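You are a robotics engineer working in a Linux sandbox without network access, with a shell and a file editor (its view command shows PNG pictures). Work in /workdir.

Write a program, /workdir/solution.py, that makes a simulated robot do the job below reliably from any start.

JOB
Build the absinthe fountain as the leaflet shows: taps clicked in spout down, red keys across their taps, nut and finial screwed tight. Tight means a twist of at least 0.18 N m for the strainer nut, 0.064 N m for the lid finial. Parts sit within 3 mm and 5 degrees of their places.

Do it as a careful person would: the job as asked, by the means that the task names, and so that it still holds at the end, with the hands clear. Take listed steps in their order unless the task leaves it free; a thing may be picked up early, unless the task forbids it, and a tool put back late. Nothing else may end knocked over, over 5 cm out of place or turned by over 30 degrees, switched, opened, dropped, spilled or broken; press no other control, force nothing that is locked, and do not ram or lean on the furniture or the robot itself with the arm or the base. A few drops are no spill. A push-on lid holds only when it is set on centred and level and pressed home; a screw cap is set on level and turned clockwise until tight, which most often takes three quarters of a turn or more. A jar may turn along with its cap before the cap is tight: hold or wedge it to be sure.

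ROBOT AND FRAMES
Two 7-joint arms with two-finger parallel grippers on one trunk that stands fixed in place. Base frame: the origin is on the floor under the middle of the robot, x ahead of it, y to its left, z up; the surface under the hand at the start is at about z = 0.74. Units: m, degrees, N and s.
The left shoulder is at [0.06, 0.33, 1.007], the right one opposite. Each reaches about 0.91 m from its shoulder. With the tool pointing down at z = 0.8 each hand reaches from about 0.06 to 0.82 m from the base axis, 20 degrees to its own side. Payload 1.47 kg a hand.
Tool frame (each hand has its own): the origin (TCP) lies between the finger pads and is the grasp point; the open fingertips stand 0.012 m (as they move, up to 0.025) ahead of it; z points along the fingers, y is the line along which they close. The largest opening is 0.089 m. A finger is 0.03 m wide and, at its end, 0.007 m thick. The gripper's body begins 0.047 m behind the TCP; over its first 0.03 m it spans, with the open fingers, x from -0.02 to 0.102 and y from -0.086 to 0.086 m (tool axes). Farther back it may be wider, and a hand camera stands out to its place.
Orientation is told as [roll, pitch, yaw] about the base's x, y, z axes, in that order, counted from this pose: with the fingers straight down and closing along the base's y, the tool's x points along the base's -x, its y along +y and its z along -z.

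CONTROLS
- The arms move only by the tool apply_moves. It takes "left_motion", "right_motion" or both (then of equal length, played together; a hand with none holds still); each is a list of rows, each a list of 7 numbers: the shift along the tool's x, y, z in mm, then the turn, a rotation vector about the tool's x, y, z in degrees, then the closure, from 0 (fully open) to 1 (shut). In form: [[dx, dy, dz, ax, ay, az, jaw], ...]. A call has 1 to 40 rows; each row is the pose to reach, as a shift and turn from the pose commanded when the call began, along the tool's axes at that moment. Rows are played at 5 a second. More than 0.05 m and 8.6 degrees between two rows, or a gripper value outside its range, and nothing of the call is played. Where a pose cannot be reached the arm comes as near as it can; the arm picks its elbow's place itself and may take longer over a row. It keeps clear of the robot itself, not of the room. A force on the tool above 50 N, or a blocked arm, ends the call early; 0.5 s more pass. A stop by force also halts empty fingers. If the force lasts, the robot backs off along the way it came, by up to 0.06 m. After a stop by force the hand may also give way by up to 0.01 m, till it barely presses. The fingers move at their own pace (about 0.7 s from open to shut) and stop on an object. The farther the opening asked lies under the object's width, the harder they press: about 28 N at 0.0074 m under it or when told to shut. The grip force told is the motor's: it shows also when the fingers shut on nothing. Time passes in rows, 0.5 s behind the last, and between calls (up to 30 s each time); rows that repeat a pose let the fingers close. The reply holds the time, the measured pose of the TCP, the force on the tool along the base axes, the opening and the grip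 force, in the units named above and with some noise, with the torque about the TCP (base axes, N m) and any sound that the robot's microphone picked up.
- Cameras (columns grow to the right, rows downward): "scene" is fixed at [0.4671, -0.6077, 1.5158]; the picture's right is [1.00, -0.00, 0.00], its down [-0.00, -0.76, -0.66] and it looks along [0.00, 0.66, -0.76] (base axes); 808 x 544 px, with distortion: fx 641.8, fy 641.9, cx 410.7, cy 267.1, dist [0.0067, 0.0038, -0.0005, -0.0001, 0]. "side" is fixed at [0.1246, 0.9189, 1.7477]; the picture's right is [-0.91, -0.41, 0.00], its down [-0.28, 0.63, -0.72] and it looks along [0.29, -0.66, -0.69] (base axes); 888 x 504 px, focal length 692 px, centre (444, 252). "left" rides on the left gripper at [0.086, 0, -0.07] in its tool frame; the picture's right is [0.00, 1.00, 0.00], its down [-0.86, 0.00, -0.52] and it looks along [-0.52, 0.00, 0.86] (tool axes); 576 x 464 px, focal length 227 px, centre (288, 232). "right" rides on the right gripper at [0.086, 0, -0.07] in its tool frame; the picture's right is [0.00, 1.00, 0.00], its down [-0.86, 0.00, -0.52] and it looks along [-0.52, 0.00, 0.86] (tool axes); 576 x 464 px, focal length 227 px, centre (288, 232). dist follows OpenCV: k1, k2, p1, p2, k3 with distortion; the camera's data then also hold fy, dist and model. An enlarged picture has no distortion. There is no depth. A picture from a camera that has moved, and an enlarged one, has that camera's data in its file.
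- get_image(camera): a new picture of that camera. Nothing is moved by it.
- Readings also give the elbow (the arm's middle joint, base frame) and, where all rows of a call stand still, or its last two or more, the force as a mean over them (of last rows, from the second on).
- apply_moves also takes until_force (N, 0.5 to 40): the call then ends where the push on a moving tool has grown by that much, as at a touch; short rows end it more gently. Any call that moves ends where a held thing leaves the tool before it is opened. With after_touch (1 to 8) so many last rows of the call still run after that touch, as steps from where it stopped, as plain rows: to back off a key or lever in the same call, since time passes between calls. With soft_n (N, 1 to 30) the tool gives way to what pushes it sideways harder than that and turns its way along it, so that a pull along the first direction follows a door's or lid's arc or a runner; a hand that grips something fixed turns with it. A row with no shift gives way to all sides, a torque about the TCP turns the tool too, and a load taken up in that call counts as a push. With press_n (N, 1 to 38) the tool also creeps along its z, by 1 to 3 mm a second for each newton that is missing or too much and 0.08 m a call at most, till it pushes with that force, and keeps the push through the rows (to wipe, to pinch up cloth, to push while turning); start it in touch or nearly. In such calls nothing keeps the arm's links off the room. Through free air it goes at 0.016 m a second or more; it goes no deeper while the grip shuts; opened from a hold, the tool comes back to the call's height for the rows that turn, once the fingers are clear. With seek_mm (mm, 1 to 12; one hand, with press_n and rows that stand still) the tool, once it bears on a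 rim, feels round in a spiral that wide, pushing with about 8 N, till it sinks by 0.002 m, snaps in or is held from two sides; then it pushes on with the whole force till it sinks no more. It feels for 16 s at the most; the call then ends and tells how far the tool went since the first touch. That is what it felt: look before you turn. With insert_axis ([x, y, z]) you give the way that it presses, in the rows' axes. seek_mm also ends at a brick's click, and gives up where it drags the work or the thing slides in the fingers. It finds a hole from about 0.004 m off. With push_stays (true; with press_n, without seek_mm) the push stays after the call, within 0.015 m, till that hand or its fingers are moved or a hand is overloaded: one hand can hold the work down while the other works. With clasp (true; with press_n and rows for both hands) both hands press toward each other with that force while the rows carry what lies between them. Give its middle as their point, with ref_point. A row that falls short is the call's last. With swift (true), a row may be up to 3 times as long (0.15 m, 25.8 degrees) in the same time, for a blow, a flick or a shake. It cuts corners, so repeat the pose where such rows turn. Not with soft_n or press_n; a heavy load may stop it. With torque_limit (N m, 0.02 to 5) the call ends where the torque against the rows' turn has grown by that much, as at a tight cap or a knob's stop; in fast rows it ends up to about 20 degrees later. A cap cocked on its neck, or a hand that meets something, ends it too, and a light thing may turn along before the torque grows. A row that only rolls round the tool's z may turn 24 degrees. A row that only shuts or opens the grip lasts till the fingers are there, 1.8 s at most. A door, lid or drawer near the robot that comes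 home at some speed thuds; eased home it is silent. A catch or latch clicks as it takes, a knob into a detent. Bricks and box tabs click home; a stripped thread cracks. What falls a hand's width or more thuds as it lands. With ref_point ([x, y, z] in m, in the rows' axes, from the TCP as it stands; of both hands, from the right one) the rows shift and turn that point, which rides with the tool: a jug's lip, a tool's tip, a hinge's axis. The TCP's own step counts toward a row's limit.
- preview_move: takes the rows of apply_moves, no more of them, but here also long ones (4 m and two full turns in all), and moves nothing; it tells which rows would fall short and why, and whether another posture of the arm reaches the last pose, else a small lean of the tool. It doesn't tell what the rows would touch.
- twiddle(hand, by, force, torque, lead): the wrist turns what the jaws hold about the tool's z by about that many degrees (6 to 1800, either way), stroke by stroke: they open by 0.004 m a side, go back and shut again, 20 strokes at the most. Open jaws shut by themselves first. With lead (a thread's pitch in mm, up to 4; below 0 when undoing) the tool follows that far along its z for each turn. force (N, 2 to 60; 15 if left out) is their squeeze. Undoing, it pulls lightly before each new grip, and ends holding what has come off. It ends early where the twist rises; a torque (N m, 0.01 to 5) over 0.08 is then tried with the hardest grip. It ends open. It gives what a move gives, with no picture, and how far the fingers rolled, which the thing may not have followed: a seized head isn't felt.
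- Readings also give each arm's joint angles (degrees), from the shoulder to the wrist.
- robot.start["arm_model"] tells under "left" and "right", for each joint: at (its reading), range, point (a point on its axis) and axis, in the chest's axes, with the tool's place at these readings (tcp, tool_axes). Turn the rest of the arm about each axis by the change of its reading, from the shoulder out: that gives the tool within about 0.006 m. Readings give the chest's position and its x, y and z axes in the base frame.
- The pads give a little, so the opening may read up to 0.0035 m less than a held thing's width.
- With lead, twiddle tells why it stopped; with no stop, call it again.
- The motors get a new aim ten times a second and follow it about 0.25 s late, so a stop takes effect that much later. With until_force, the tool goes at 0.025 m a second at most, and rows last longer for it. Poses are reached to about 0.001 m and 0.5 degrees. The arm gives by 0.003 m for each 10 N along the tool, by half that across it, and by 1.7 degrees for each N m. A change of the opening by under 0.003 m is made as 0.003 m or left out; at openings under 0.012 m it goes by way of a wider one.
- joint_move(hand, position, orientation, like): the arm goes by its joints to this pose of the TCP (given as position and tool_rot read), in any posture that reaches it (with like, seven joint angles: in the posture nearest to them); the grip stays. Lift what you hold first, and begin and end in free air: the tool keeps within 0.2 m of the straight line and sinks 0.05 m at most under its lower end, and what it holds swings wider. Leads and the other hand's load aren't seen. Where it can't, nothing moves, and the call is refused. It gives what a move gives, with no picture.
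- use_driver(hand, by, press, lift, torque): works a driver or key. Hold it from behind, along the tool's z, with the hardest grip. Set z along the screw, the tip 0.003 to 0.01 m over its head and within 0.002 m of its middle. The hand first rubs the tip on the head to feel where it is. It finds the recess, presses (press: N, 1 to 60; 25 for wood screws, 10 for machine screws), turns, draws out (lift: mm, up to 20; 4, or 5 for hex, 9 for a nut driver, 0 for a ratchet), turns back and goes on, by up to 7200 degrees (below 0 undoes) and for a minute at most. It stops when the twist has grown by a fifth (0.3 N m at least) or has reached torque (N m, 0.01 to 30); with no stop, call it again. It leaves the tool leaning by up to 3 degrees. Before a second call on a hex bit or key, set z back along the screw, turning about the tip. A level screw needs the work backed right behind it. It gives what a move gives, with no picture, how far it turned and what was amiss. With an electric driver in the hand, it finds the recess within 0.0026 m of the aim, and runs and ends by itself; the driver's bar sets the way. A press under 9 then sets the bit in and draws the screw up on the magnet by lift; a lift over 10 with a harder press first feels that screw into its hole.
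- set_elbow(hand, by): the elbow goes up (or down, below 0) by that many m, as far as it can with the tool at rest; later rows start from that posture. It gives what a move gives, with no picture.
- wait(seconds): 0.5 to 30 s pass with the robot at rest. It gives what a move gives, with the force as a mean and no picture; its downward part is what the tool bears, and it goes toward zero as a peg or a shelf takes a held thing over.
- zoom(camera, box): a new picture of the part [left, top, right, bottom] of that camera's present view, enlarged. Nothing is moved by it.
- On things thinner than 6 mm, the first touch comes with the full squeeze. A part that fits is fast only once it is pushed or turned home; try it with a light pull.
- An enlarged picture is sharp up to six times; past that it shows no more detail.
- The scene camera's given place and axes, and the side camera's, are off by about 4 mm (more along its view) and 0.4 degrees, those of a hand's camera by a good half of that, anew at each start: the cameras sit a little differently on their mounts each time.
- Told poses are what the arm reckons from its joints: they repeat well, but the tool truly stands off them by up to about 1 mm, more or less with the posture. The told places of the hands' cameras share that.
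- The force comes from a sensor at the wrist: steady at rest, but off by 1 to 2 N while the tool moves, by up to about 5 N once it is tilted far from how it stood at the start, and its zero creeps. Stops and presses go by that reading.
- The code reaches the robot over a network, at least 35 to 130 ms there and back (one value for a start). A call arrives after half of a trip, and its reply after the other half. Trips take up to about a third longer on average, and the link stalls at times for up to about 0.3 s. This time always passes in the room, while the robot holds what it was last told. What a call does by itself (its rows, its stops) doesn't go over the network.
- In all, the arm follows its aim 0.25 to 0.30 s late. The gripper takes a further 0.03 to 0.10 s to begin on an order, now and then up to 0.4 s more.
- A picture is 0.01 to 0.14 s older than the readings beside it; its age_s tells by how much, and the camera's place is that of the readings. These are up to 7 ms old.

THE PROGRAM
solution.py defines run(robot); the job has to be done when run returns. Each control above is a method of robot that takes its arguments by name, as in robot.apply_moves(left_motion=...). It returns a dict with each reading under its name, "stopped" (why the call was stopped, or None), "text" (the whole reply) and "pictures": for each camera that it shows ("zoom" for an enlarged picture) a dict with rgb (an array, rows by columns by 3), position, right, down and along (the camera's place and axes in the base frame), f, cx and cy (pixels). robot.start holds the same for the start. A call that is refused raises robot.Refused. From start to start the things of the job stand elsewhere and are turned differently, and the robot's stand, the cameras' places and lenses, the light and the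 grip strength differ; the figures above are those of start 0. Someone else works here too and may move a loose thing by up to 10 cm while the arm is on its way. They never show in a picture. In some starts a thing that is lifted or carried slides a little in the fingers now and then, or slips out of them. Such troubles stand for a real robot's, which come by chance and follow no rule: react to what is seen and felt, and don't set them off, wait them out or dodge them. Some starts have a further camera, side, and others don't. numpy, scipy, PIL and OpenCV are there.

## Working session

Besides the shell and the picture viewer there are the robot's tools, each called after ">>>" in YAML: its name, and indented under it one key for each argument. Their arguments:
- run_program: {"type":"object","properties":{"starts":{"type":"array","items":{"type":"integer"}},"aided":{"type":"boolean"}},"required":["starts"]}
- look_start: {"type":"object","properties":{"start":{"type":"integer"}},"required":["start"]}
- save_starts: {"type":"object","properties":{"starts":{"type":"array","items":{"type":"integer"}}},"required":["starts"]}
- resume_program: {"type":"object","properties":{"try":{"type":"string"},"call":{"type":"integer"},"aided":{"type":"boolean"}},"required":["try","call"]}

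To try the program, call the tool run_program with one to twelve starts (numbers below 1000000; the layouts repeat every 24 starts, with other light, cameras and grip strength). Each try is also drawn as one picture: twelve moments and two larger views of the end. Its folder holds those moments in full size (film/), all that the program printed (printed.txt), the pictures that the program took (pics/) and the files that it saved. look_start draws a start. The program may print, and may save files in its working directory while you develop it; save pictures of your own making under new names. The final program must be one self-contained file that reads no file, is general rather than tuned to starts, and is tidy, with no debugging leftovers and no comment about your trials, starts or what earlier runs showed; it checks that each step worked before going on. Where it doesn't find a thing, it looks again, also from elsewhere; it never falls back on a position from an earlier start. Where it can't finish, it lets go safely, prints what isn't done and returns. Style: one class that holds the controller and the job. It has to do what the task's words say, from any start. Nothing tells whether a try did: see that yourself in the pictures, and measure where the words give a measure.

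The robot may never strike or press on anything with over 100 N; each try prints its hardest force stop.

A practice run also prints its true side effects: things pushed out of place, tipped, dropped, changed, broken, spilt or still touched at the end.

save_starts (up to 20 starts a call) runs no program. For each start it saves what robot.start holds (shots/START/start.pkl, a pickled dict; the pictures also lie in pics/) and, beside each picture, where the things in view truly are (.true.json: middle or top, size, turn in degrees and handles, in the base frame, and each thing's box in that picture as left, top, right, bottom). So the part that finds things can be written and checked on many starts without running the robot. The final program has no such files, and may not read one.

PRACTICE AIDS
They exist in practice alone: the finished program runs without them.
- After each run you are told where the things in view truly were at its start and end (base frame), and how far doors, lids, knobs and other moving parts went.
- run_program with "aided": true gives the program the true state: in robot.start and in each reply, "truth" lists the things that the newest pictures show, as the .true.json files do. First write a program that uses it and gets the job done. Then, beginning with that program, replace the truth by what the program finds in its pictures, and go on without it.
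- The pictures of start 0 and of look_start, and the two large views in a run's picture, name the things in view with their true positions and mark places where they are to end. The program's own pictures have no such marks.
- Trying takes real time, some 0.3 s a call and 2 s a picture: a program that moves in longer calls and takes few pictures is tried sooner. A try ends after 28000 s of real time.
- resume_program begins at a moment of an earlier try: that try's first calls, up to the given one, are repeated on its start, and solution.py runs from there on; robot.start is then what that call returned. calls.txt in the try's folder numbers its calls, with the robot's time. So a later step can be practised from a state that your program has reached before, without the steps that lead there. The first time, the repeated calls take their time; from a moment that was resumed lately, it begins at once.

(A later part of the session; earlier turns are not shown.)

```bash
cd /workdir; mkdir -p tmp; cat > tmp/m.py <<'E'
import pickle,json,glob,cv2,numpy as np
ims=[]
for s in range(14):
    st=pickle.load(open(f'shots/{s}/start.pkl','rb'))
    print('==',s,list(st['pictures']),st['left_position'],st['right_position'],st['left_tool_rot'],st['chest position'],st['chest axes'][0])
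    print('   scene',st['pictures']['scene']['position'],st['pictures']['scene']['f'],st['pictures']['scene']['rgb'].shape, st['pictures']['left']['f'], st['pictures']['left']['rgb'].shape, st['pictures']['left'].get('dist'))
    seen={}
    for f in glob.glob(f'shots/{s}/pics/*.true.json'):
        for t in json.load(open(f))['things']:
            seen[(t['name'],tuple(t['centre']))]=t
    for k,t in sorted(seen.items()):
        print('    ',t['name'],t['centre'],t['size'],t['yaw'],t['tilt'],t['foot_top_z'],{a:b for a,b in t.items() if a not in('name','centre','size','yaw','tilt','foot_top_z','box')})
    ims.append(cv2.resize(st['pictures']['scene']['rgb'][...,::-1],(808,544)))
for k in range(3):
    cv2.imwrite(f'tmp/sc{k}.png',np.vstack([np.hstack(ims[4*k+1:4*k+3]),np.hstack(ims[4*k+3:4*k+5])]))
E
python3 tmp/m.py > tmp/m.txt; head -130 tmp/m.txt; grep -A1 == tmp/m.txt
```

```text
== 0 ['scene', 'right', 'left', 'side'] [0.4227, 0.1883, 1.0295] [0.4207, -0.193, 1.0562] [0.0, 0.0, 0.0] [-0.0001, -0.0001, 1.0069] [1.0, 0.0004, 0.0]
   scene [ 0.4671 -0.6077  1.5158] 641.8 (544, 808, 3) 227.1 (464, 576, 3) None
     bowl seal [0.542, -0.246, 0.744] [0.042, 0.042, 0.008] -179.0 0 [0.74, 0.748] {}
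     drip tap [0.418, 0.281, 0.761] [0.019, 0.03, 0.09] -84.0 90 [0.746, 0.776] {}
     drip tap [0.424, 0.229, 0.761] [0.019, 0.03, 0.09] -84.0 90 [0.746, 0.776] {}
     drip tap [0.429, 0.177, 0.761] [0.019, 0.03, 0.09] -84.0 90 [0.746, 0.776] {}
     drip tap [0.434, 0.126, 0.761] [0.019, 0.03, 0.09] -84.0 90 [0.746, 0.776] {}
     fountain bowl [0.7, 0.233, 0.782] [0.104, 0.104, 0.085] -132.0 0 [0.74, 0.825] {}
     fountain lid [0.547, 0.33, 0.765] [0.108, 0.108, 0.051] 90.0 0 [0.74, 0.791] {}
     lid finial [0.653, -0.169, 0.751] [0.023, 0.023, 0.033] 165.0 100 [0.733, 0.768] {}
     stem sleeve [0.747, 0.102, 0.79] [0.032, 0.032, 0.1] -127.0 0 [0.74, 0.84] {}
     strainer nut [0.523, -0.067, 0.752] [0.026, 0.026, 0.068] -173.0 88 [0.738, 0.767] {}
     tap holder [0.432, 0.204, 0.748] [0.21, 0.06, 0.016] -84.0 0 [0.74, 0.756] {}
     tap hub [0.734, -0.205, 0.755] [0.054, 0.054, 0.03] 86.0 0 [0.74, 0.77] {}
     tap key [0.375, -0.135, 0.756] [0.024, 0.015, 0.032] 171.0 0 [0.74, 0.772] {}
     tap key [0.484, -0.231, 0.756] [0.024, 0.015, 0.032] -24.0 0 [0.74, 0.772] {}
     tap key [0.496, 0.023, 0.756] [0.024, 0.015, 0.032] -84.0 0 [0.74, 0.772] {}
     tap key [0.716, 0.025, 0.756] [0.024, 0.015, 0.032] 16.0 0 [0.74, 0.772] {}
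== 1 ['scene', 'right', 'left', 'side'] [0.383, 0.0811, 1.0572] [0.3636, -0.2859, 1.1004] [0.0, 0.0, 0.0] [0.0001, 0.0001, 1.007] [1.0, 0.0004, 0.0]
   scene [ 0.0394 -0.7705  1.1551] 694.2 (544, 808, 3) 227.1 (464, 576, 3) None
     bowl seal [0.572, -0.321, 0.744] [0.042, 0.042, 0.008] 132.0 0 [0.74, 0.748] {}
     drip tap [0.418, 0.15, 0.761] [0.019, 0.03, 0.09] -89.0 90 [0.746, 0.776] {}
     drip tap [0.419, 0.046, 0.761] [0.019, 0.03, 0.09] -89.0 90 [0.746, 0.776] {}
     drip tap [0.419, 0.098, 0.761] [0.019, 0.03, 0.09] -89.0 90 [0.746, 0.776] {}
     drip tap [0.42, -0.006, 0.761] [0.019, 0.03, 0.09] -89.0 90 [0.746, 0.776] {}
     fountain bowl [0.625, 0.091, 0.782] [0.104, 0.104, 0.085] 80.0 0 [0.74, 0.825] {}
     fountain lid [0.631, 0.269, 0.765] [0.108, 0.108, 0.051] 161.0 0 [0.74, 0.791] {}
     lid finial [0.684, -0.259, 0.751] [0.023, 0.023, 0.033] -122.0 100 [0.733, 0.768] {}
     stem sleeve [0.758, -0.152, 0.79] [0.032, 0.032, 0.1] -146.0 0 [0.74, 0.84] {}
     strainer nut [0.768, -0.081, 0.752] [0.026, 0.026, 0.068] 64.0 88 [0.738, 0.767] {}
     tap holder [0.425, 0.072, 0.748] [0.21, 0.06, 0.016] -89.0 0 [0.74, 0.756] {}
     tap hub [0.515, -0.19, 0.755] [0.054, 0.054, 0.03] 87.0 0 [0.74, 0.77] {}
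     tap key [0.365, -0.269, 0.756] [0.024, 0.015, 0.032] -74.0 0 [0.74, 0.772] {}
     tap key [0.474, -0.392, 0.756] [0.024, 0.015, 0.032] -118.0 0 [0.74, 0.772] {}
     tap key [0.525, -0.257, 0.756] [0.024, 0.015, 0.032] 75.0 0 [0.74, 0.772] {}
     tap key [0.661, -0.167, 0.756] [0.024, 0.015, 0.032] -70.0 0 [0.74, 0.772] {}
== 2 ['scene', 'right', 'left', 'side'] [0.4519, 0.0979, 1.039] [0.4985, -0.3228, 0.9931] [0.0, 0.0, 0.0] [0.0, 0.0001, 1.007] [1.0, 0.0004, 0.0]
   scene [ 0.9778 -0.3186  1.6456] 525.0 (544, 808, 3) 227.1 (464, 576, 3) None
     bowl seal [0.77, -0.292, 0.744] [0.042, 0.042, 0.008] -82.0 0 [0.74, 0.748] {}
     drip tap [0.469, 0.175, 0.761] [0.019, 0.03, 0.09] -81.0 90 [0.746, 0.776] {}
     drip tap [0.477, 0.123, 0.761] [0.019, 0.03, 0.09] -81.0 90 [0.746, 0.776] {}
     drip tap [0.485, 0.072, 0.761] [0.019, 0.03, 0.09] -81.0 90 [0.746, 0.776] {}
     drip tap [0.492, 0.02, 0.761] [0.019, 0.03, 0.09] -81.0 90 [0.746, 0.776] {}
     fountain bowl [0.734, 0.113, 0.782] [0.104, 0.104, 0.085] -141.0 0 [0.74, 0.825] {}
     fountain lid [0.683, 0.269, 0.765] [0.108, 0.108, 0.051] -89.0 0 [0.74, 0.791] {}
     key holder [0.47, -0.195, 0.748] [0.21, 0.04, 0.016] -90.0 0 [0.74, 0.756] {}
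     lid finial [0.731, -0.218, 0.751] [0.023, 0.023, 0.033] -39.0 100 [0.733, 0.768] {}
     stem sleeve [0.806, -0.034, 0.79] [0.032, 0.032, 0.1] 6.0 0 [0.74, 0.84] {}
     strainer nut [0.545, -0.157, 0.752] [0.026, 0.026, 0.068] -152.0 88 [0.738, 0.767] {}
     tap hub [0.645, -0.215, 0.755] [0.054, 0.054, 0.03] -131.0 0 [0.74, 0.77] {}
     tap key [0.425, -0.217, 0.756] [0.024, 0.015, 0.032] 164.0 0 [0.74, 0.772] {}
     tap key [0.514, -0.349, 0.756] [0.024, 0.015, 0.032] 62.0 0 [0.74, 0.772] {}
     tap key [0.646, -0.287, 0.756] [0.024, 0.015, 0.032] 138.0 0 [0.74, 0.772] {}
     tap key [0.788, -0.09, 0.756] [0.024, 0.015, 0.032] 0.0 0 [0.74, 0.772] {}
== 3 ['scene', 'right', 'left', 'side'] [0.4475, 0.1179, 1.0358] [0.3945, -0.2417, 1.0884] [0.0, 0.0, 0.1] [0.0, -0.0001, 1.0071] [1.0, 0.0004, 0.0]
   scene [ 0.1722 -0.7646  1.3627] 654.9 (544, 808, 3) 227.1 (464, 576, 3) None
     bowl seal [0.769, -0.275, 0.744] [0.042, 0.042, 0.008] 27.0 0 [0.74, 0.748] {}
     drip tap [0.412, 0.195, 0.761] [0.019, 0.03, 0.09] -86.0 90 [0.746, 0.776] {}
     drip tap [0.416, 0.143, 0.761] [0.019, 0.03, 0.09] -86.0 90 [0.746, 0.776] {}
     drip tap [0.42, 0.091, 0.761] [0.019, 0.03, 0.09] -86.0 90 [0.746, 0.776] {}
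     drip tap [0.423, 0.04, 0.761] [0.019, 0.03, 0.09] -86.0 90 [0.746, 0.776] {}
     fountain bowl [0.71, 0.189, 0.782] [0.104, 0.104, 0.085] 90.0 0 [0.74, 0.825] {}
     fountain lid [0.567, 0.194, 0.765] [0.108, 0.108, 0.051] 78.0 0 [0.74, 0.791] {}
     lid finial [0.494, -0.15, 0.751] [0.023, 0.023, 0.033] 78.0 100 [0.733, 0.768] {}
     stem sleeve [0.698, 0.091, 0.79] [0.032, 0.032, 0.1] 7.0 0 [0.74, 0.84] {}
     strainer nut [0.578, -0.238, 0.752] [0.026, 0.026, 0.068] -43.0 88 [0.738, 0.767] {}
     tap holder [0.424, 0.118, 0.748] [0.21, 0.06, 0.016] -86.0 0 [0.74, 0.756] {}
     tap hub [0.724, -0.171, 0.755] [0.054, 0.054, 0.03] 164.0 0 [0.74, 0.77] {}
     tap key [0.376, -0.33, 0.756] [0.024, 0.015, 0.032] 42.0 0 [0.74, 0.772] {}
     tap key [0.469, -0.325, 0.756] [0.024, 0.015, 0.032] 162.0 0 [0.74, 0.772] {}
     tap key [0.471, -0.204, 0.756] [0.024, 0.015, 0.032] -47.0 0 [0.74, 0.772] {}
     tap key [0.5, -0.055, 0.756] [0.024, 0.015, 0.032] 6.0 0 [0.74, 0.772] {}
== 4 ['scene', 'right', 'left', 'side'] [0.394, 0.2424, 1.0486] [0.3922, -0.5535, 1.0587] [0.0, -0.1, 0.1] [-0.0, 0.0, 1.007] [1.0, 0.0004, 0.0]
   scene [-1.0000e-04 -8.4620e-01  1.1865e+00] 735.6 (544, 808, 3) 227.1 (464, 576, 3) None
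     bowl seal [0.584, -0.183, 0.744] [0.042, 0.042, 0.008] -6.0 0 [0.74, 0.748] {}
     drip tap [0.439, 0.147, 0.761] [0.019, 0.03, 0.09] -90.0 90 [0.746, 0.776] {}
     drip tap [0.439, 0.199, 0.761] [0.019, 0.03, 0.09] -90.0 90 [0.746, 0.776] {}
     drip tap [0.439, 0.251, 0.761] [0.019, 0.03, 0.09] -90.0 90 [0.746, 0.776] {}
     drip tap [0.439, 0.303, 0.761] [0.019, 0.03, 0.09] -90.0 90 [0.746, 0.776] {}
     fountain bowl [0.682, 0.237, 0.782] [0.104, 0.104, 0.085] 176.0 0 [0.74, 0.825] {}
     fountain lid [0.545, 0.344, 0.765] [0.108, 0.108, 0.051] 89.0 0 [0.74, 0.791] {}
     lid finial [0.658, -0.072, 0.751] [0.023, 0.023, 0.033] 2.0 100 [0.733, 0.768] {}
     stem sleeve [0.755, 0.083, 0.79] [0.032, 0.032, 0.1] 53.0 0 [0.74, 0.84] {}
     strainer nut [0.717, -0.046, 0.752] [0.026, 0.026, 0.068] 38.0 88 [0.738, 0.767] {}
     tap holder [0.445, 0.225, 0.748] [0.21, 0.06, 0.016] -90.0 0 [0.74, 0.756] {}
     tap hub [0.715, -0.256, 0.755] [0.054, 0.054, 0.03] 108.0 0 [0.74, 0.77] {}
     tap key [0.49, -0.132, 0.756] [0.024, 0.015, 0.032] 76.0 0 [0.74, 0.772] {}
     tap key [0.504, 0.089, 0.756] [0.024, 0.015, 0.032] 47.0 0 [0.74, 0.772] {}
     tap key [0.557, -0.11, 0.756] [0.024, 0.015, 0.032] -80.0 0 [0.74, 0.772] {}
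     tap key [0.691, -0.129, 0.756] [0.024, 0.015, 0.032] 142.0 0 [0.74, 0.772] {}
== 5 ['scene', 'right', 'left', 'side'] [0.438, 0.1491, 1.0164] [0.4021, -0.2295, 1.0627] [0.0, 0.0, 0.0] [-0.0001, 0.0002, 1.0069] [1.0, 0.0004, 0.0]
   scene [ 0.3313 -0.7312  1.4452] 627.1 (544, 808, 3) 227.1 (464, 576, 3) None
     bowl seal [0.697, -0.291, 0.744] [0.042, 0.042, 0.008] 127.0 0 [0.74, 0.748] {}
     drip tap [0.416, 0.201, 0.761] [0.019, 0.03, 0.09] -84.0 90 [0.746, 0.776] {}
     drip tap [0.422, 0.149, 0.761] [0.019, 0.03, 0.09] -84.0 90 [0.746, 0.776] {}
     drip tap [0.427, 0.098, 0.761] [0.019, 0.03, 0.09] -84.0 90 [0.746, 0.776] {}
     drip tap [0.433, 0.046, 0.761] [0.019, 0.03, 0.09] -84.0 90 [0.746, 0.776] {}
     fountain bowl [0.671, 0.088, 0.782] [0.104, 0.104, 0.085] 2.0 0 [0.74, 0.825] {}
     fountain lid [0.645, 0.223, 0.765] [0.108, 0.108, 0.051] -92.0 0 [0.74, 0.791] {}
     lid finial [0.731, -0.036, 0.751] [0.023, 0.023, 0.033] -169.0 100 [0.733, 0.768] {}
     stem sleeve [0.673, -0.183, 0.79] [0.032, 0.032, 0.1] 62.0 0 [0.74, 0.84] {}
     strainer nut [0.408, -0.358, 0.752] [0.026, 0.026, 0.068] -116.0 88 [0.738, 0.767] {}
     tap holder [0.43, 0.124, 0.748] [0.21, 0.06, 0.016] -84.0 0 [0.74, 0.756] {}
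     tap hub [0.597, -0.207, 0.755] [0.054, 0.054, 0.03] -15.0 0 [0.74, 0.77] {}
     tap key [0.48, -0.241, 0.756] [0.024, 0.015, 0.032] 44.0 0 [0.74, 0.772] {}
     tap key [0.494, -0.158, 0.756] [0.024, 0.015, 0.032] 42.0 0 [0.74, 0.772] {}
     tap key [0.552, 0.034, 0.756] [0.024, 0.015, 0.032] 92.0 0 [0.74, 0.772] {}
     tap key [0.731, -0.113, 0.756] [0.024, 0.015, 0.032] -43.0 0 [0.74, 0.772] {}
== 6 ['scene', 'right', 'left', 'side'] [0.3793, 0.0968, 1.0659] [0.4026, -0.2282, 1.0725] [0.0, 0.0, 0.0] [-0.0, -0.0, 1.0072] [1.0, 0.0004, 0.0]
   scene [ 0.4138 -0.5884  1.5581] 643.3 (544, 808, 3) 227.1 (464, 576, 3) None
     bowl seal [0.605, -0.133, 0.744] [0.042, 0.042, 0.008] 141.0 0 [0.74, 0.748] {}
     drip tap [0.516, 0.16, 0.761] [0.019, 0.03, 0.09] -81.0 90 [0.746, 0.776] {}
     drip tap [0.524, 0.108, 0.761] [0.019, 0.03, 0.09] -81.0 90 [0.746, 0.776] {}
     drip tap [0.533, 0.057, 0.761] [0.019, 0.03, 0.09] -81.0 90 [0.746, 0.776] {}
     drip tap [0.541, 0.006, 0.761] [0.019, 0.03, 0.09] -81.0 90 [0.746, 0.776] {}
     fountain bowl [0.813, 0.167, 0.782] [0.104, 0.104, 0.085] -122.0 0 [0.74, 0.825] {}
     fountain lid [0.65, 0.278, 0.765] [0.108, 0.108, 0.051] -98.0 0 [0.74, 0.791] {}
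     key holder [0.529, -0.233, 0.748] [0.21, 0.04, 0.016] -92.0 0 [0.74, 0.756] {}
     lid finial [0.68, -0.266, 0.751] [0.023, 0.023, 0.033] 140.0 100 [0.733, 0.768] {}
     stem sleeve [0.59, -0.311, 0.79] [0.032, 0.032, 0.1] 42.0 0 [0.74, 0.84] {}
     strainer nut [0.678, -0.211, 0.752] [0.026, 0.026, 0.068] 159.0 88 [0.738, 0.767] {}
     tap hub [0.655, 0.103, 0.755] [0.054, 0.054, 0.03] 155.0 0 [0.74, 0.77] {}
     tap key [0.526, -0.314, 0.762] [0.024, 0.015, 0.032] 166.0 0 [0.746, 0.778] {}
     tap key [0.787, -0.214, 0.756] [0.024, 0.015, 0.032] -76.0 0 [0.74, 0.772] {}
     tap key [0.808, -0.323, 0.756] [0.024, 0.015, 0.032] 28.0 0 [0.74, 0.772] {}
     tap key [0.847, -0.221, 0.756] [0.024, 0.015, 0.032] -85.0 0 [0.74, 0.772] {}
== 7 ['scene', 'right', 'left', 'side'] [0.4175, 0.1989, 1.0728] [0.4323, -0.1656, 1.0615] [0.0, 0.0, -0.1] [0.0001, -0.0, 1.007] [1.0, 0.0004, 0.0]
   scene [ 0.3734 -0.2016  1.8177] 731.9 (544, 808, 3) 227.1 (464, 576, 3) None
     bowl seal [0.648, -0.158, 0.744] [0.042, 0.042, 0.008] -86.0 0 [0.74, 0.748] {}
     drip tap [0.477, 0.277, 0.761] [0.019, 0.03, 0.09] -84.0 90 [0.746, 0.776] {}
== 0 ['scene', 'right', 'left', 'side'] [0.4227, 0.1883, 1.0295] [0.4207, -0.193, 1.0562] [0.0, 0.0, 0.0] [-0.0001, -0.0001, 1.0069] [1.0, 0.0004, 0.0]
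   scene [ 0.4671 -0.6077  1.5158] 641.8 (544, 808, 3) 227.1 (464, 576, 3) None
--
== 1 ['scene', 'right', 'left', 'side'] [0.383, 0.0811, 1.0572] [0.3636, -0.2859, 1.1004] [0.0, 0.0, 0.0] [0.0001, 0.0001, 1.007] [1.0, 0.0004, 0.0]
   scene [ 0.0394 -0.7705  1.1551] 694.2 (544, 808, 3) 227.1 (464, 576, 3) None
--
== 2 ['scene', 'right', 'left', 'side'] [0.4519, 0.0979, 1.039] [0.4985, -0.3228, 0.9931] [0.0, 0.0, 0.0] [0.0, 0.0001, 1.007] [1.0, 0.0004, 0.0]
   scene [ 0.9778 -0.3186  1.6456] 525.0 (544, 808, 3) 227.1 (464, 576, 3) None
--
== 3 ['scene', 'right', 'left', 'side'] [0.4475, 0.1179, 1.0358] [0.3945, -0.2417, 1.0884] [0.0, 0.0, 0.1] [0.0, -0.0001, 1.0071] [1.0, 0.0004, 0.0]
   scene [ 0.1722 -0.7646  1.3627] 654.9 (544, 808, 3) 227.1 (464, 576, 3) None
--
== 4 ['scene', 'right', 'left', 'side'] [0.394, 0.2424, 1.0486] [0.3922, -0.5535, 1.0587] [0.0, -0.1, 0.1] [-0.0, 0.0, 1.007] [1.0, 0.0004, 0.0]
   scene [-1.0000e-04 -8.4620e-01  1.1865e+00] 735.6 (544, 808, 3) 227.1 (464, 576, 3) None
--
== 5 ['scene', 'right', 'left', 'side'] [0.438, 0.1491, 1.0164] [0.4021, -0.2295, 1.0627] [0.0, 0.0, 0.0] [-0.0001, 0.0002, 1.0069] [1.0, 0.0004, 0.0]
   scene [ 0.3313 -0.7312  1.4452] 627.1 (544, 808, 3) 227.1 (464, 576, 3) None
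--
== 6 ['scene', 'right', 'left', 'side'] [0.3793, 0.0968, 1.0659] [0.4026, -0.2282, 1.0725] [0.0, 0.0, 0.0] [-0.0, -0.0, 1.0072] [1.0, 0.0004, 0.0]
   scene [ 0.4138 -0.5884  1.5581] 643.3 (544, 808, 3) 227.1 (464, 576, 3) None
--
== 7 ['scene', 'right', 'left', 'side'] [0.4175, 0.1989, 1.0728] [0.4323, -0.1656, 1.0615] [0.0, 0.0, -0.1] [0.0001, -0.0, 1.007] [1.0, 0.0004, 0.0]
   scene [ 0.3734 -0.2016  1.8177] 731.9 (544, 808, 3) 227.1 (464, 576, 3) None
--
== 8 ['scene', 'right', 'left', 'side'] [0.4084, 0.2176, 1.064] [0.4249, -0.1836, 1.0803] [0.0, 0.0, 0.0] [-0.0, 0.0, 1.0069] [1.0, 0.0004, 0.0]
   scene [ 0.1866 -0.7653  1.0959] 719.6 (544, 808, 3) 227.1 (464, 576, 3) None
--
== 9 ['scene', 'right', 'left', 'side'] [0.4291, 0.1733, 1.0645] [0.4818, -0.2307, 1.0098] [0.0, 0.0, 0.0] [-0.0, 0.0, 1.007] [1.0, 0.0, 0.0]
   scene [0.4711 0.5428 1.6109] 659.8 (544, 808, 3) 227.1 (464, 576, 3) None
--
== 10 ['scene', 'right', 'left', 'side'] [0.3834, 0.0791, 1.0914] [0.486, -0.3308, 1.0241] [0.0, 0.0, 0.1] [0.0, -0.0, 1.0071] [1.0, 0.0004, 0.0]
   scene [0.2107 0.615  1.4317] 676.3 (544, 808, 3) 227.1 (464, 576, 3) None
--
== 11 ['scene', 'right', 'left', 'side'] [0.4088, 0.2174, 1.03] [0.3801, -0.0933, 1.0964] [0.0, -0.1, 0.0] [0.0003, 0.0001, 1.007] [1.0, 0.0, 0.0]
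   scene [ 0.2307 -0.5964  1.2671] 661.9 (544, 808, 3) 227.1 (464, 576, 3) None
--
== 12 ['scene', 'right', 'left', 'side'] [0.4211, 0.1922, 1.0376] [0.4255, -0.1814, 1.0703] [0.0, 0.0, 0.1] [-0.0, 0.0, 1.007] [1.0, 0.0004, 0.0]
   scene [ 0.2164 -0.6225  1.4196] 660.9 (544, 808, 3) 227.1 (464, 576, 3) None
--
== 13 ['scene', 'right', 'left', 'side'] [0.5337, 0.0868, 1.0355] [0.4703, -0.3662, 1.0223] [0.0, -0.2, -0.1] [0.0001, -0.0, 1.007] [1.0, 0.0, 0.0]
   scene [ 0.3119 -0.1661  1.7841] 726.9 (544, 808, 3) 227.1 (464, 576, 3) None
```

View /workdir/tmp/sc0.png

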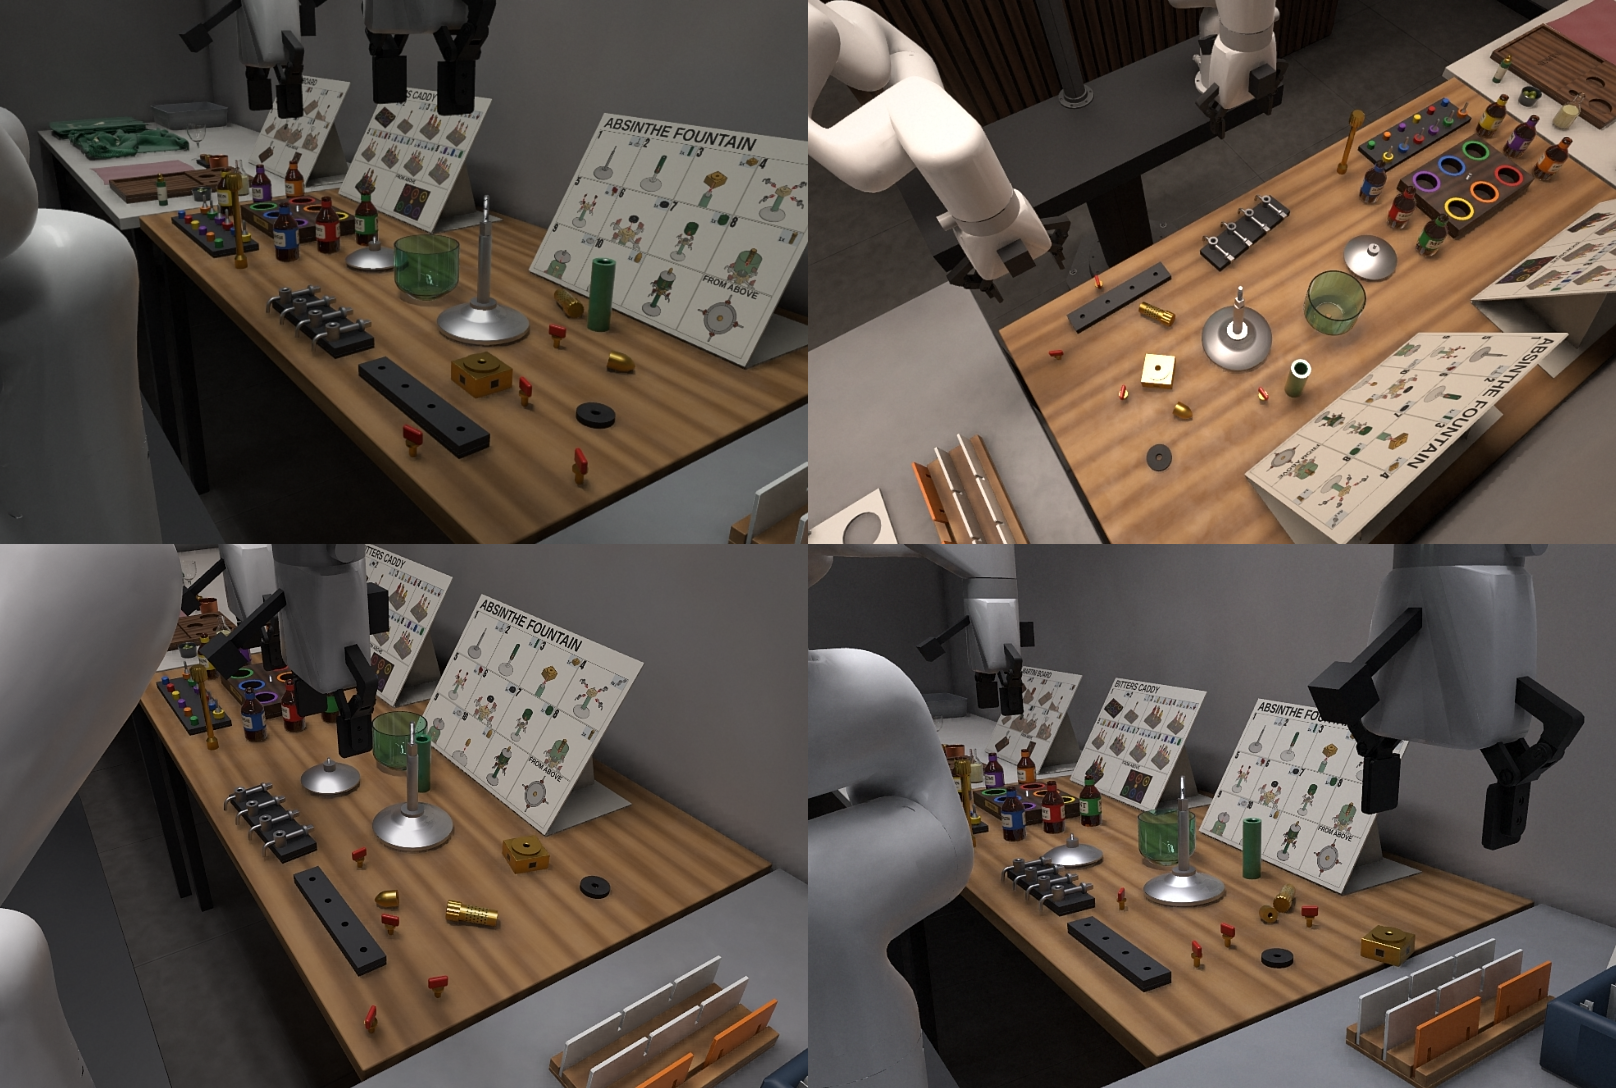

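View /workdir/tmp/sc1.png

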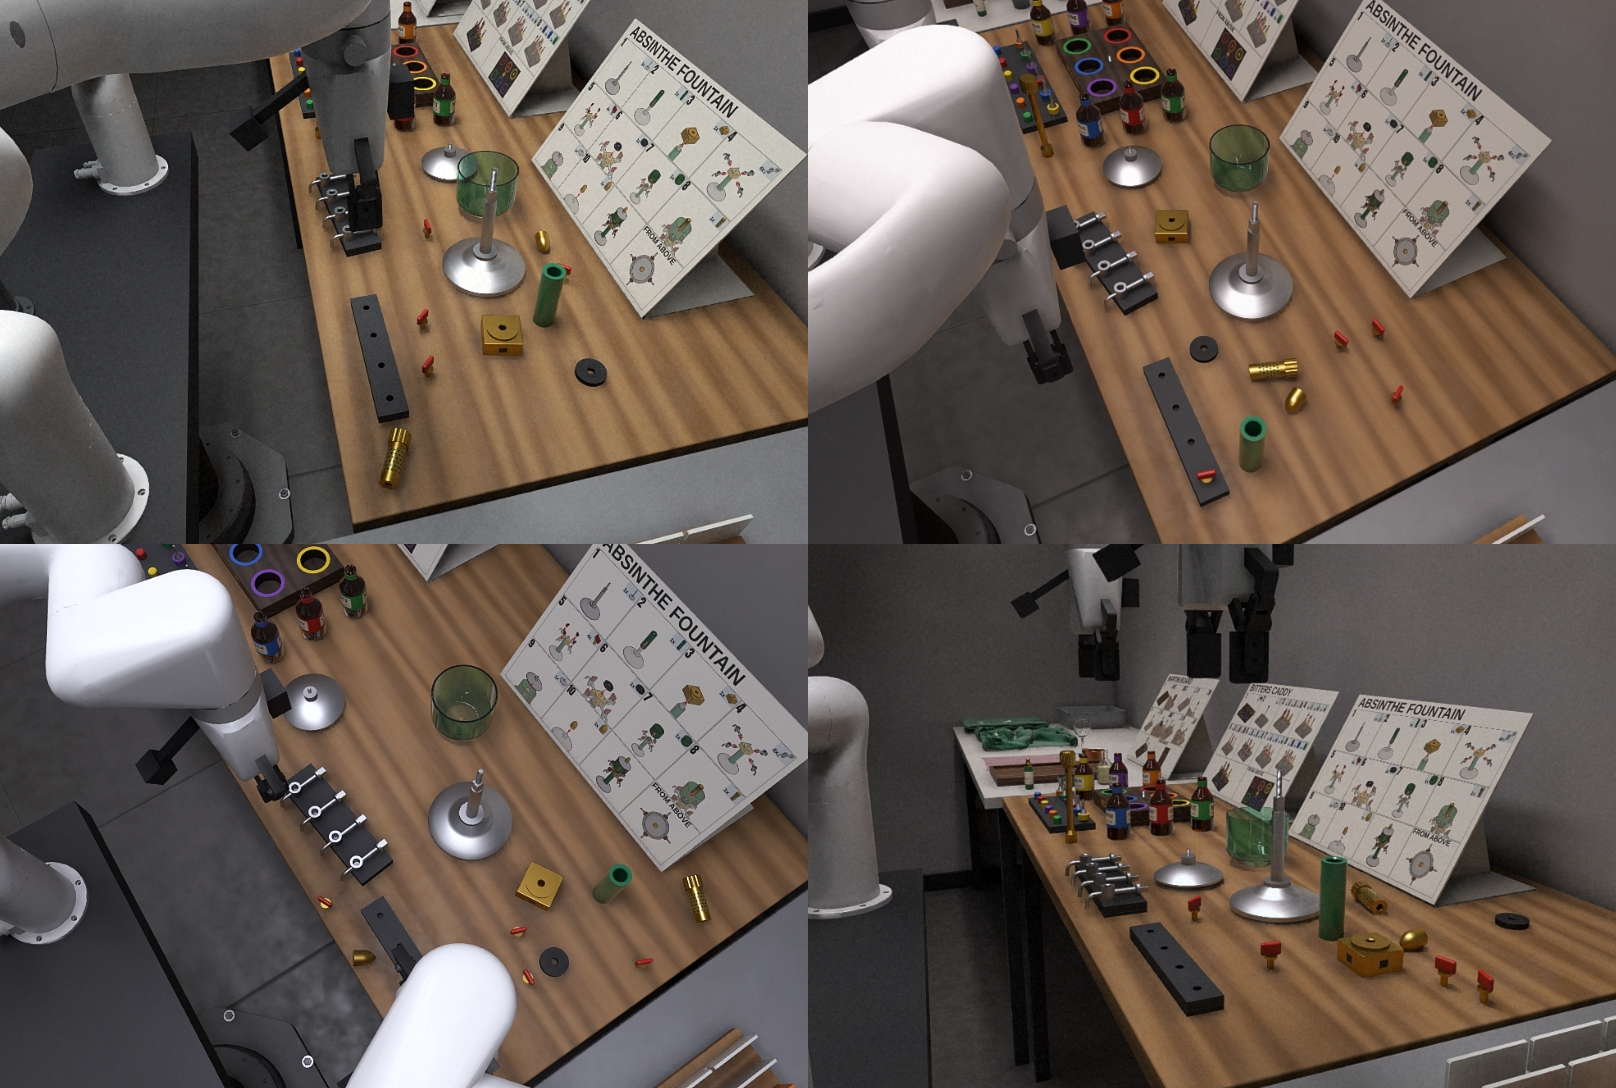

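View /workdir/tmp/sc2.png

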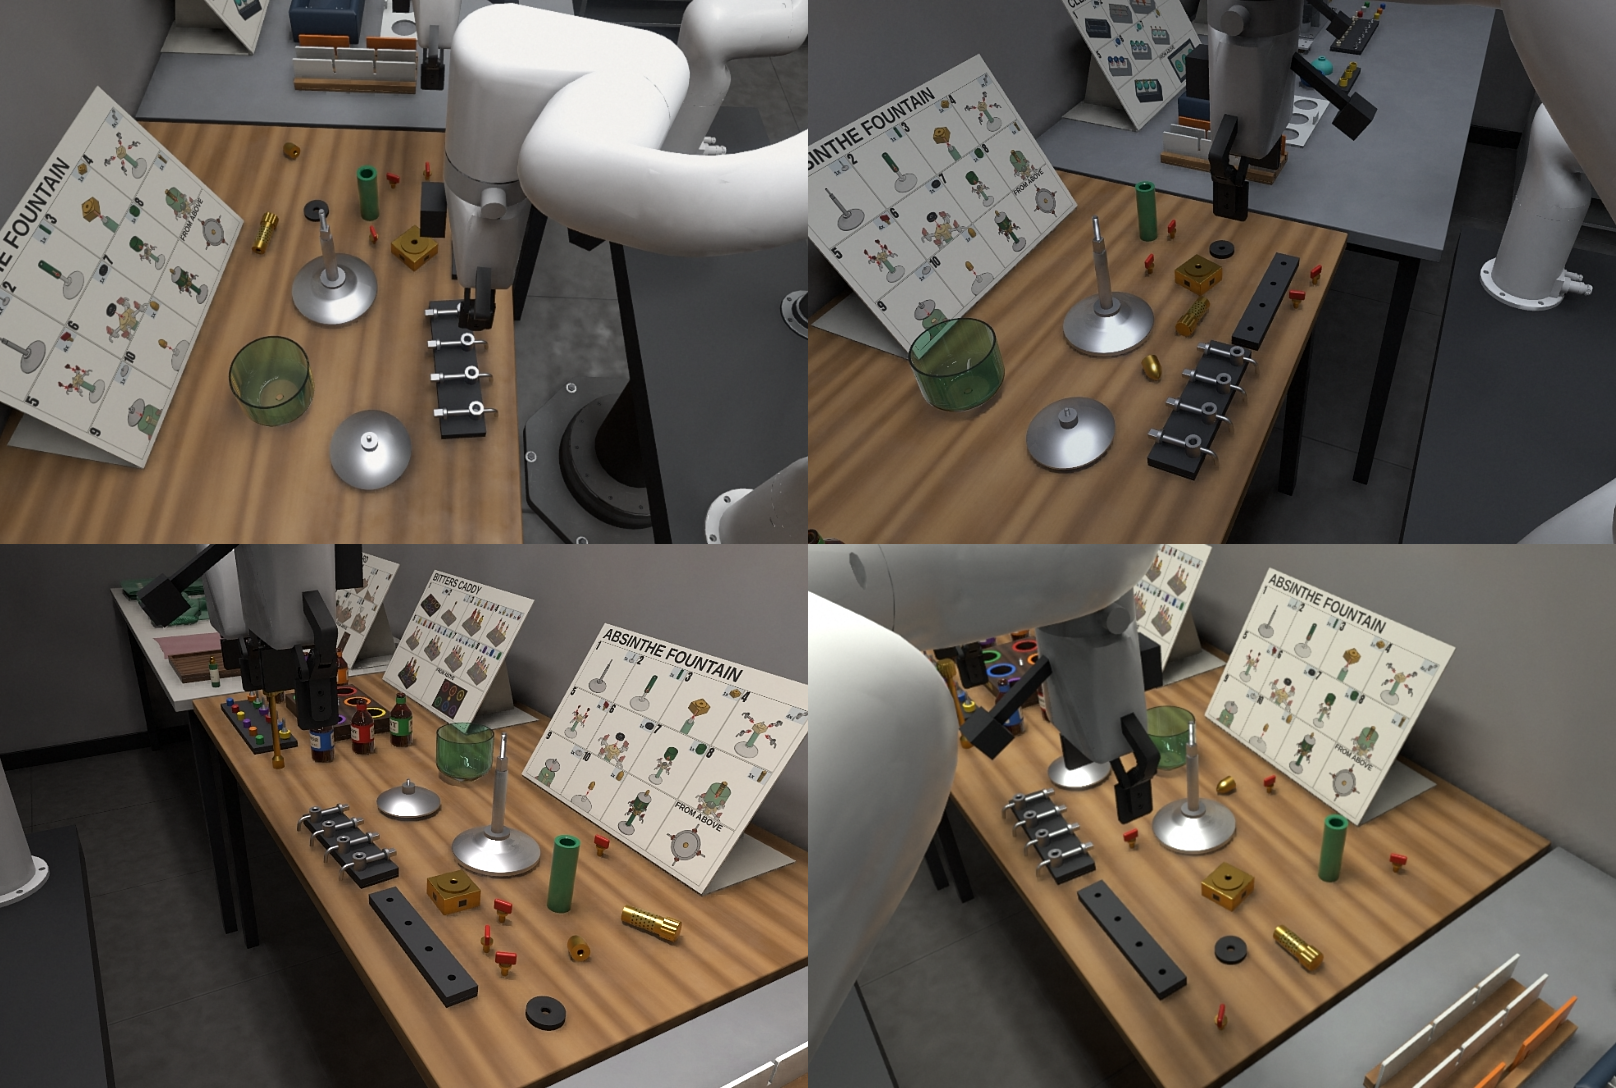

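```bash
cd /workdir; sed -n 130,300p tmp/m.txt | cut -c1-100
```

```text
     drip tap [0.477, 0.277, 0.761] [0.019, 0.03, 0.09] -84.0 90 [0.746, 0.776] {}
     drip tap [0.482, 0.226, 0.761] [0.019, 0.03, 0.09] -84.0 90 [0.746, 0.776] {}
     drip tap [0.488, 0.174, 0.761] [0.019, 0.03, 0.09] -84.0 90 [0.746, 0.776] {}
     drip tap [0.494, 0.122, 0.761] [0.019, 0.03, 0.09] -84.0 90 [0.746, 0.776] {}
     fountain bowl [0.762, 0.249, 0.782] [0.104, 0.104, 0.085] -130.0 0 [0.74, 0.825] {}
     fountain lid [0.569, 0.408, 0.765] [0.108, 0.108, 0.051] -15.0 0 [0.74, 0.791] {}
     lid finial [0.418, -0.003, 0.751] [0.023, 0.023, 0.033] -98.0 100 [0.733, 0.768] {}
     stem sleeve [0.774, -0.115, 0.79] [0.032, 0.032, 0.1] 165.0 0 [0.74, 0.84] {}
     strainer nut [0.883, -0.2, 0.752] [0.026, 0.026, 0.068] -114.0 88 [0.738, 0.767] {}
     tap holder [0.491, 0.2, 0.748] [0.21, 0.06, 0.016] -84.0 0 [0.74, 0.756] {}
     tap hub [0.696, -0.055, 0.755] [0.054, 0.054, 0.03] 29.0 0 [0.74, 0.77] {}
     tap key [0.412, 0.097, 0.756] [0.024, 0.015, 0.032] 114.0 0 [0.74, 0.772] {}
     tap key [0.599, -0.156, 0.756] [0.024, 0.015, 0.032] -95.0 0 [0.74, 0.772] {}
     tap key [0.627, -0.094, 0.756] [0.024, 0.015, 0.032] -21.0 0 [0.74, 0.772] {}
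     tap key [0.751, -0.229, 0.756] [0.024, 0.015, 0.032] -23.0 0 [0.74, 0.772] {}
== 8 ['scene', 'right', 'left', 'side'] [0.4084, 0.2176, 1.064] [0.4249, -0.1836, 1.0803] [0.0, 0.0,
   scene [ 0.1866 -0.7653  1.0959] 719.6 (544, 808, 3) 227.1 (464, 576, 3) None
     bowl seal [0.879, -0.082, 0.744] [0.042, 0.042, 0.008] -26.0 0 [0.74, 0.748] {}
     drip tap [0.411, 0.166, 0.761] [0.019, 0.03, 0.09] -91.0 90 [0.746, 0.776] {}
     drip tap [0.412, 0.218, 0.761] [0.019, 0.03, 0.09] -91.0 90 [0.746, 0.776] {}
     drip tap [0.413, 0.27, 0.761] [0.019, 0.03, 0.09] -91.0 90 [0.746, 0.776] {}
     drip tap [0.414, 0.322, 0.761] [0.019, 0.03, 0.09] -91.0 90 [0.746, 0.776] {}
     fountain bowl [0.684, 0.292, 0.782] [0.104, 0.104, 0.085] -163.0 0 [0.74, 0.825] {}
     fountain lid [0.546, 0.247, 0.765] [0.108, 0.108, 0.051] 94.0 0 [0.74, 0.791] {}
     lid finial [0.707, -0.096, 0.751] [0.023, 0.023, 0.033] 118.0 100 [0.733, 0.768] {}
     stem sleeve [0.637, -0.027, 0.79] [0.032, 0.032, 0.1] -6.0 0 [0.74, 0.84] {}
     strainer nut [0.742, 0.045, 0.752] [0.026, 0.026, 0.068] -99.0 88 [0.738, 0.767] {}
     tap holder [0.418, 0.244, 0.748] [0.21, 0.06, 0.016] -91.0 0 [0.74, 0.756] {}
     tap hub [0.635, -0.116, 0.755] [0.054, 0.054, 0.03] 0.0 0 [0.74, 0.77] {}
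     tap key [0.496, 0.086, 0.756] [0.024, 0.015, 0.032] 32.0 0 [0.74, 0.772] {}
     tap key [0.525, -0.083, 0.756] [0.024, 0.015, 0.032] 171.0 0 [0.74, 0.772] {}
     tap key [0.68, -0.191, 0.756] [0.024, 0.015, 0.032] -71.0 0 [0.74, 0.772] {}
     tap key [0.693, -0.236, 0.756] [0.024, 0.015, 0.032] -102.0 0 [0.74, 0.772] {}
== 9 ['scene', 'right', 'left', 'side'] [0.4291, 0.1733, 1.0645] [0.4818, -0.2307, 1.0098] [0.0, 0.0
   scene [0.4711 0.5428 1.6109] 659.8 (544, 808, 3) 227.1 (464, 576, 3) None
     bowl seal [0.67, -0.166, 0.744] [0.042, 0.042, 0.008] -24.0 0 [0.74, 0.748] {}
     drip tap [0.417, 0.189, 0.761] [0.019, 0.03, 0.09] -83.0 90 [0.746, 0.776] {}
     drip tap [0.423, 0.137, 0.761] [0.019, 0.03, 0.09] -83.0 90 [0.746, 0.776] {}
     drip tap [0.429, 0.085, 0.761] [0.019, 0.03, 0.09] -83.0 90 [0.746, 0.776] {}
     drip tap [0.435, 0.034, 0.761] [0.019, 0.03, 0.09] -83.0 90 [0.746, 0.776] {}
     fountain bowl [0.677, 0.171, 0.782] [0.104, 0.104, 0.085] -98.0 0 [0.74, 0.825] {}
     fountain lid [0.543, 0.24, 0.765] [0.108, 0.108, 0.051] 90.0 0 [0.74, 0.791] {}
     key holder [0.42, -0.145, 0.748] [0.21, 0.04, 0.016] -90.0 0 [0.74, 0.756] {}
     lid finial [0.735, -0.301, 0.751] [0.023, 0.023, 0.033] -111.0 100 [0.733, 0.768] {}
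     stem sleeve [0.58, -0.167, 0.79] [0.032, 0.032, 0.1] 121.0 0 [0.74, 0.84] {}
     strainer nut [0.745, -0.107, 0.752] [0.026, 0.026, 0.068] 82.0 88 [0.738, 0.767] {}
     tap hub [0.501, -0.089, 0.755] [0.054, 0.054, 0.03] 137.0 0 [0.74, 0.77] {}
     tap key [0.424, -0.299, 0.756] [0.024, 0.015, 0.032] 140.0 0 [0.74, 0.772] {}
     tap key [0.486, -0.251, 0.756] [0.024, 0.015, 0.032] -84.0 0 [0.74, 0.772] {}
     tap key [0.544, -0.228, 0.756] [0.024, 0.015, 0.032] 158.0 0 [0.74, 0.772] {}
     tap key [0.567, -0.106, 0.756] [0.024, 0.015, 0.032] 113.0 0 [0.74, 0.772] {}
== 10 ['scene', 'right', 'left', 'side'] [0.3834, 0.0791, 1.0914] [0.486, -0.3308, 1.0241] [0.0, 0.0
   scene [0.2107 0.615  1.4317] 676.3 (544, 808, 3) 227.1 (464, 576, 3) None
     bowl seal [0.531, -0.239, 0.744] [0.042, 0.042, 0.008] -26.0 0 [0.74, 0.748] {}
     drip tap [0.426, 0.16, 0.761] [0.019, 0.03, 0.09] -89.0 90 [0.746, 0.776] {}
     drip tap [0.427, 0.056, 0.761] [0.019, 0.03, 0.09] -89.0 90 [0.746, 0.776] {}
     drip tap [0.427, 0.108, 0.761] [0.019, 0.03, 0.09] -89.0 90 [0.746, 0.776] {}
     drip tap [0.428, 0.004, 0.761] [0.019, 0.03, 0.09] -89.0 90 [0.746, 0.776] {}
     fountain bowl [0.733, 0.17, 0.782] [0.104, 0.104, 0.085] 5.0 0 [0.74, 0.825] {}
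     fountain lid [0.568, 0.182, 0.765] [0.108, 0.108, 0.051] 53.0 0 [0.74, 0.791] {}
     lid finial [0.517, 0.054, 0.751] [0.023, 0.023, 0.033] 69.0 100 [0.733, 0.768] {}
     long baffle [0.635, -0.486, 0.774] [0.234, 0.004, 0.056] -180.0 0 [0.746, 0.802] {}
     stem sleeve [0.665, -0.233, 0.79] [0.032, 0.032, 0.1] 178.0 0 [0.74, 0.84] {}
     strainer nut [0.508, -0.063, 0.752] [0.026, 0.026, 0.068] -93.0 88 [0.738, 0.767] {}
     tap hub [0.537, -0.153, 0.755] [0.054, 0.054, 0.03] 162.0 0 [0.74, 0.77] {}
     tap key [0.364, -0.214, 0.756] [0.024, 0.015, 0.032] 67.0 0 [0.74, 0.772] {}
     tap key [0.376, -0.149, 0.756] [0.024, 0.015, 0.032] 12.0 0 [0.74, 0.772] {}
     tap key [0.618, -0.143, 0.756] [0.024, 0.015, 0.032] 90.0 0 [0.74, 0.772] {}
     tap key [0.625, -0.243, 0.756] [0.024, 0.015, 0.032] -90.0 0 [0.74, 0.772] {}
== 11 ['scene', 'right', 'left', 'side'] [0.4088, 0.2174, 1.03] [0.3801, -0.0933, 1.0964] [0.0, -0.1
   scene [ 0.2307 -0.5964  1.2671] 661.9 (544, 808, 3) 227.1 (464, 576, 3) None
     bowl seal [0.59, -0.207, 0.744] [0.042, 0.042, 0.008] -68.0 0 [0.74, 0.748] {}
     drip tap [0.517, 0.28, 0.761] [0.019, 0.03, 0.09] -87.0 90 [0.746, 0.776] {}
     drip tap [0.52, 0.228, 0.761] [0.019, 0.03, 0.09] -87.0 90 [0.746, 0.776] {}
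     drip tap [0.523, 0.176, 0.761] [0.019, 0.03, 0.09] -87.0 90 [0.746, 0.776] {}
     drip tap [0.526, 0.124, 0.761] [0.019, 0.03, 0.09] -87.0 90 [0.746, 0.776] {}
     fountain bowl [0.815, 0.344, 0.782] [0.104, 0.104, 0.085] 33.0 0 [0.74, 0.825] {}
     fountain lid [0.671, 0.283, 0.765] [0.108, 0.108, 0.051] 94.0 0 [0.74, 0.791] {}
     lid finial [0.685, -0.141, 0.751] [0.023, 0.023, 0.033] -2.0 100 [0.733, 0.768] {}
     stem sleeve [0.724, -0.057, 0.79] [0.032, 0.032, 0.1] 130.0 0 [0.74, 0.84] {}
     strainer nut [0.795, -0.148, 0.752] [0.026, 0.026, 0.068] 115.0 88 [0.738, 0.767] {}
     tap holder [0.527, 0.202, 0.748] [0.21, 0.06, 0.016] -87.0 0 [0.74, 0.756] {}
     tap hub [0.605, 0.018, 0.755] [0.054, 0.054, 0.03] -93.0 0 [0.74, 0.77] {}
     tap key [0.586, -0.134, 0.756] [0.024, 0.015, 0.032] -35.0 0 [0.74, 0.772] {}
     tap key [0.589, -0.091, 0.756] [0.024, 0.015, 0.032] -122.0 0 [0.74, 0.772] {}
     tap key [0.638, -0.051, 0.756] [0.024, 0.015, 0.032] -58.0 0 [0.74, 0.772] {}
     tap key [0.856, 0.015, 0.756] [0.024, 0.015, 0.032] -76.0 0 [0.74, 0.772] {}
== 12 ['scene', 'right', 'left', 'side'] [0.4211, 0.1922, 1.0376] [0.4255, -0.1814, 1.0703] [0.0, 0.
   scene [ 0.2164 -0.6225  1.4196] 660.9 (544, 808, 3) 227.1 (464, 576, 3) None
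     bowl seal [0.564, -0.192, 0.744] [0.042, 0.042, 0.008] 11.0 0 [0.74, 0.748] {}
     drip tap [0.465, 0.077, 0.761] [0.019, 0.03, 0.09] -95.0 90 [0.746, 0.776] {}
     drip tap [0.47, 0.129, 0.761] [0.019, 0.03, 0.09] -95.0 90 [0.746, 0.776] {}
     drip tap [0.474, 0.181, 0.761] [0.019, 0.03, 0.09] -95.0 90 [0.746, 0.776] {}
     drip tap [0.479, 0.232, 0.761] [0.019, 0.03, 0.09] -95.0 90 [0.746, 0.776] {}
     fountain bowl [0.738, 0.22, 0.782] [0.104, 0.104, 0.085] 151.0 0 [0.74, 0.825] {}
     fountain lid [0.596, 0.283, 0.765] [0.108, 0.108, 0.051] 93.0 0 [0.74, 0.791] {}
     lid finial [0.767, 0.088, 0.751] [0.023, 0.023, 0.033] 113.0 100 [0.733, 0.768] {}
     stem sleeve [0.766, -0.164, 0.79] [0.032, 0.032, 0.1] -176.0 0 [0.74, 0.84] {}
     strainer nut [0.631, -0.244, 0.752] [0.026, 0.026, 0.068] 93.0 88 [0.738, 0.767] {}
     tap holder [0.478, 0.154, 0.748] [0.21, 0.06, 0.016] -95.0 0 [0.74, 0.756] {}
     tap hub [0.626, -0.105, 0.755] [0.054, 0.054, 0.03] -164.0 0 [0.74, 0.77] {}
     tap key [0.487, -0.273, 0.756] [0.024, 0.015, 0.032] -137.0 0 [0.74, 0.772] {}
     tap key [0.567, 0.059, 0.756] [0.024, 0.015, 0.032] -1.0 0 [0.74, 0.772] {}
     tap key [0.825, 0.04, 0.756] [0.024, 0.015, 0.032] 179.0 0 [0.74, 0.772] {}
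     tap key [0.85, -0.218, 0.756] [0.024, 0.015, 0.032] -57.0 0 [0.74, 0.772] {}
== 13 ['scene', 'right', 'left', 'side'] [0.5337, 0.0868, 1.0355] [0.4703, -0.3662, 1.0223] [0.0, -0
   scene [ 0.3119 -0.1661  1.7841] 726.9 (544, 808, 3) 227.1 (464, 576, 3) None
     bowl seal [0.482, -0.274, 0.744] [0.042, 0.042, 0.008] 98.0 0 [0.74, 0.748] {}
     drip tap [0.449, -0.027, 0.761] [0.019, 0.03, 0.09] -100.0 90 [0.746, 0.776] {}
     drip tap [0.458, 0.024, 0.761] [0.019, 0.03, 0.09] -100.0 90 [0.746, 0.776] {}
     drip tap [0.467, 0.075, 0.761] [0.019, 0.03, 0.09] -100.0 90 [0.746, 0.776] {}
     drip tap [0.476, 0.127, 0.761] [0.019, 0.03, 0.09] -100.0 90 [0.746, 0.776] {}
     fountain bowl [0.712, 0.136, 0.782] [0.104, 0.104, 0.085] -70.0 0 [0.74, 0.825] {}
     fountain lid [0.542, 0.267, 0.765] [0.108, 0.108, 0.051] 178.0 0 [0.74, 0.791] {}
     lid finial [0.436, -0.351, 0.751] [0.023, 0.023, 0.033] -170.0 100 [0.733, 0.768] {}
     stem sleeve [0.758, -0.362, 0.79] [0.032, 0.032, 0.1] -139.0 0 [0.74, 0.84] {}
     strainer nut [0.623, -0.293, 0.752] [0.026, 0.026, 0.068] -115.0 88 [0.738, 0.767] {}
     tap holder [0.468, 0.049, 0.748] [0.21, 0.06, 0.016] -100.0 0 [0.74, 0.756] {}
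     tap hub [0.75, -0.127, 0.755] [0.054, 0.054, 0.03] -100.0 0 [0.74, 0.77] {}
     tap key [0.361, -0.176, 0.756] [0.024, 0.015, 0.032] 137.0 0 [0.74, 0.772] {}
     tap key [0.506, -0.176, 0.756] [0.024, 0.015, 0.032] 158.0 0 [0.74, 0.772] {}
     tap key [0.522, -0.138, 0.756] [0.024, 0.015, 0.032] -18.0 0 [0.74, 0.772] {}
     tap key [0.686, -0.166, 0.756] [0.024, 0.015, 0.032] -154.0 0 [0.74, 0.772] {}
```

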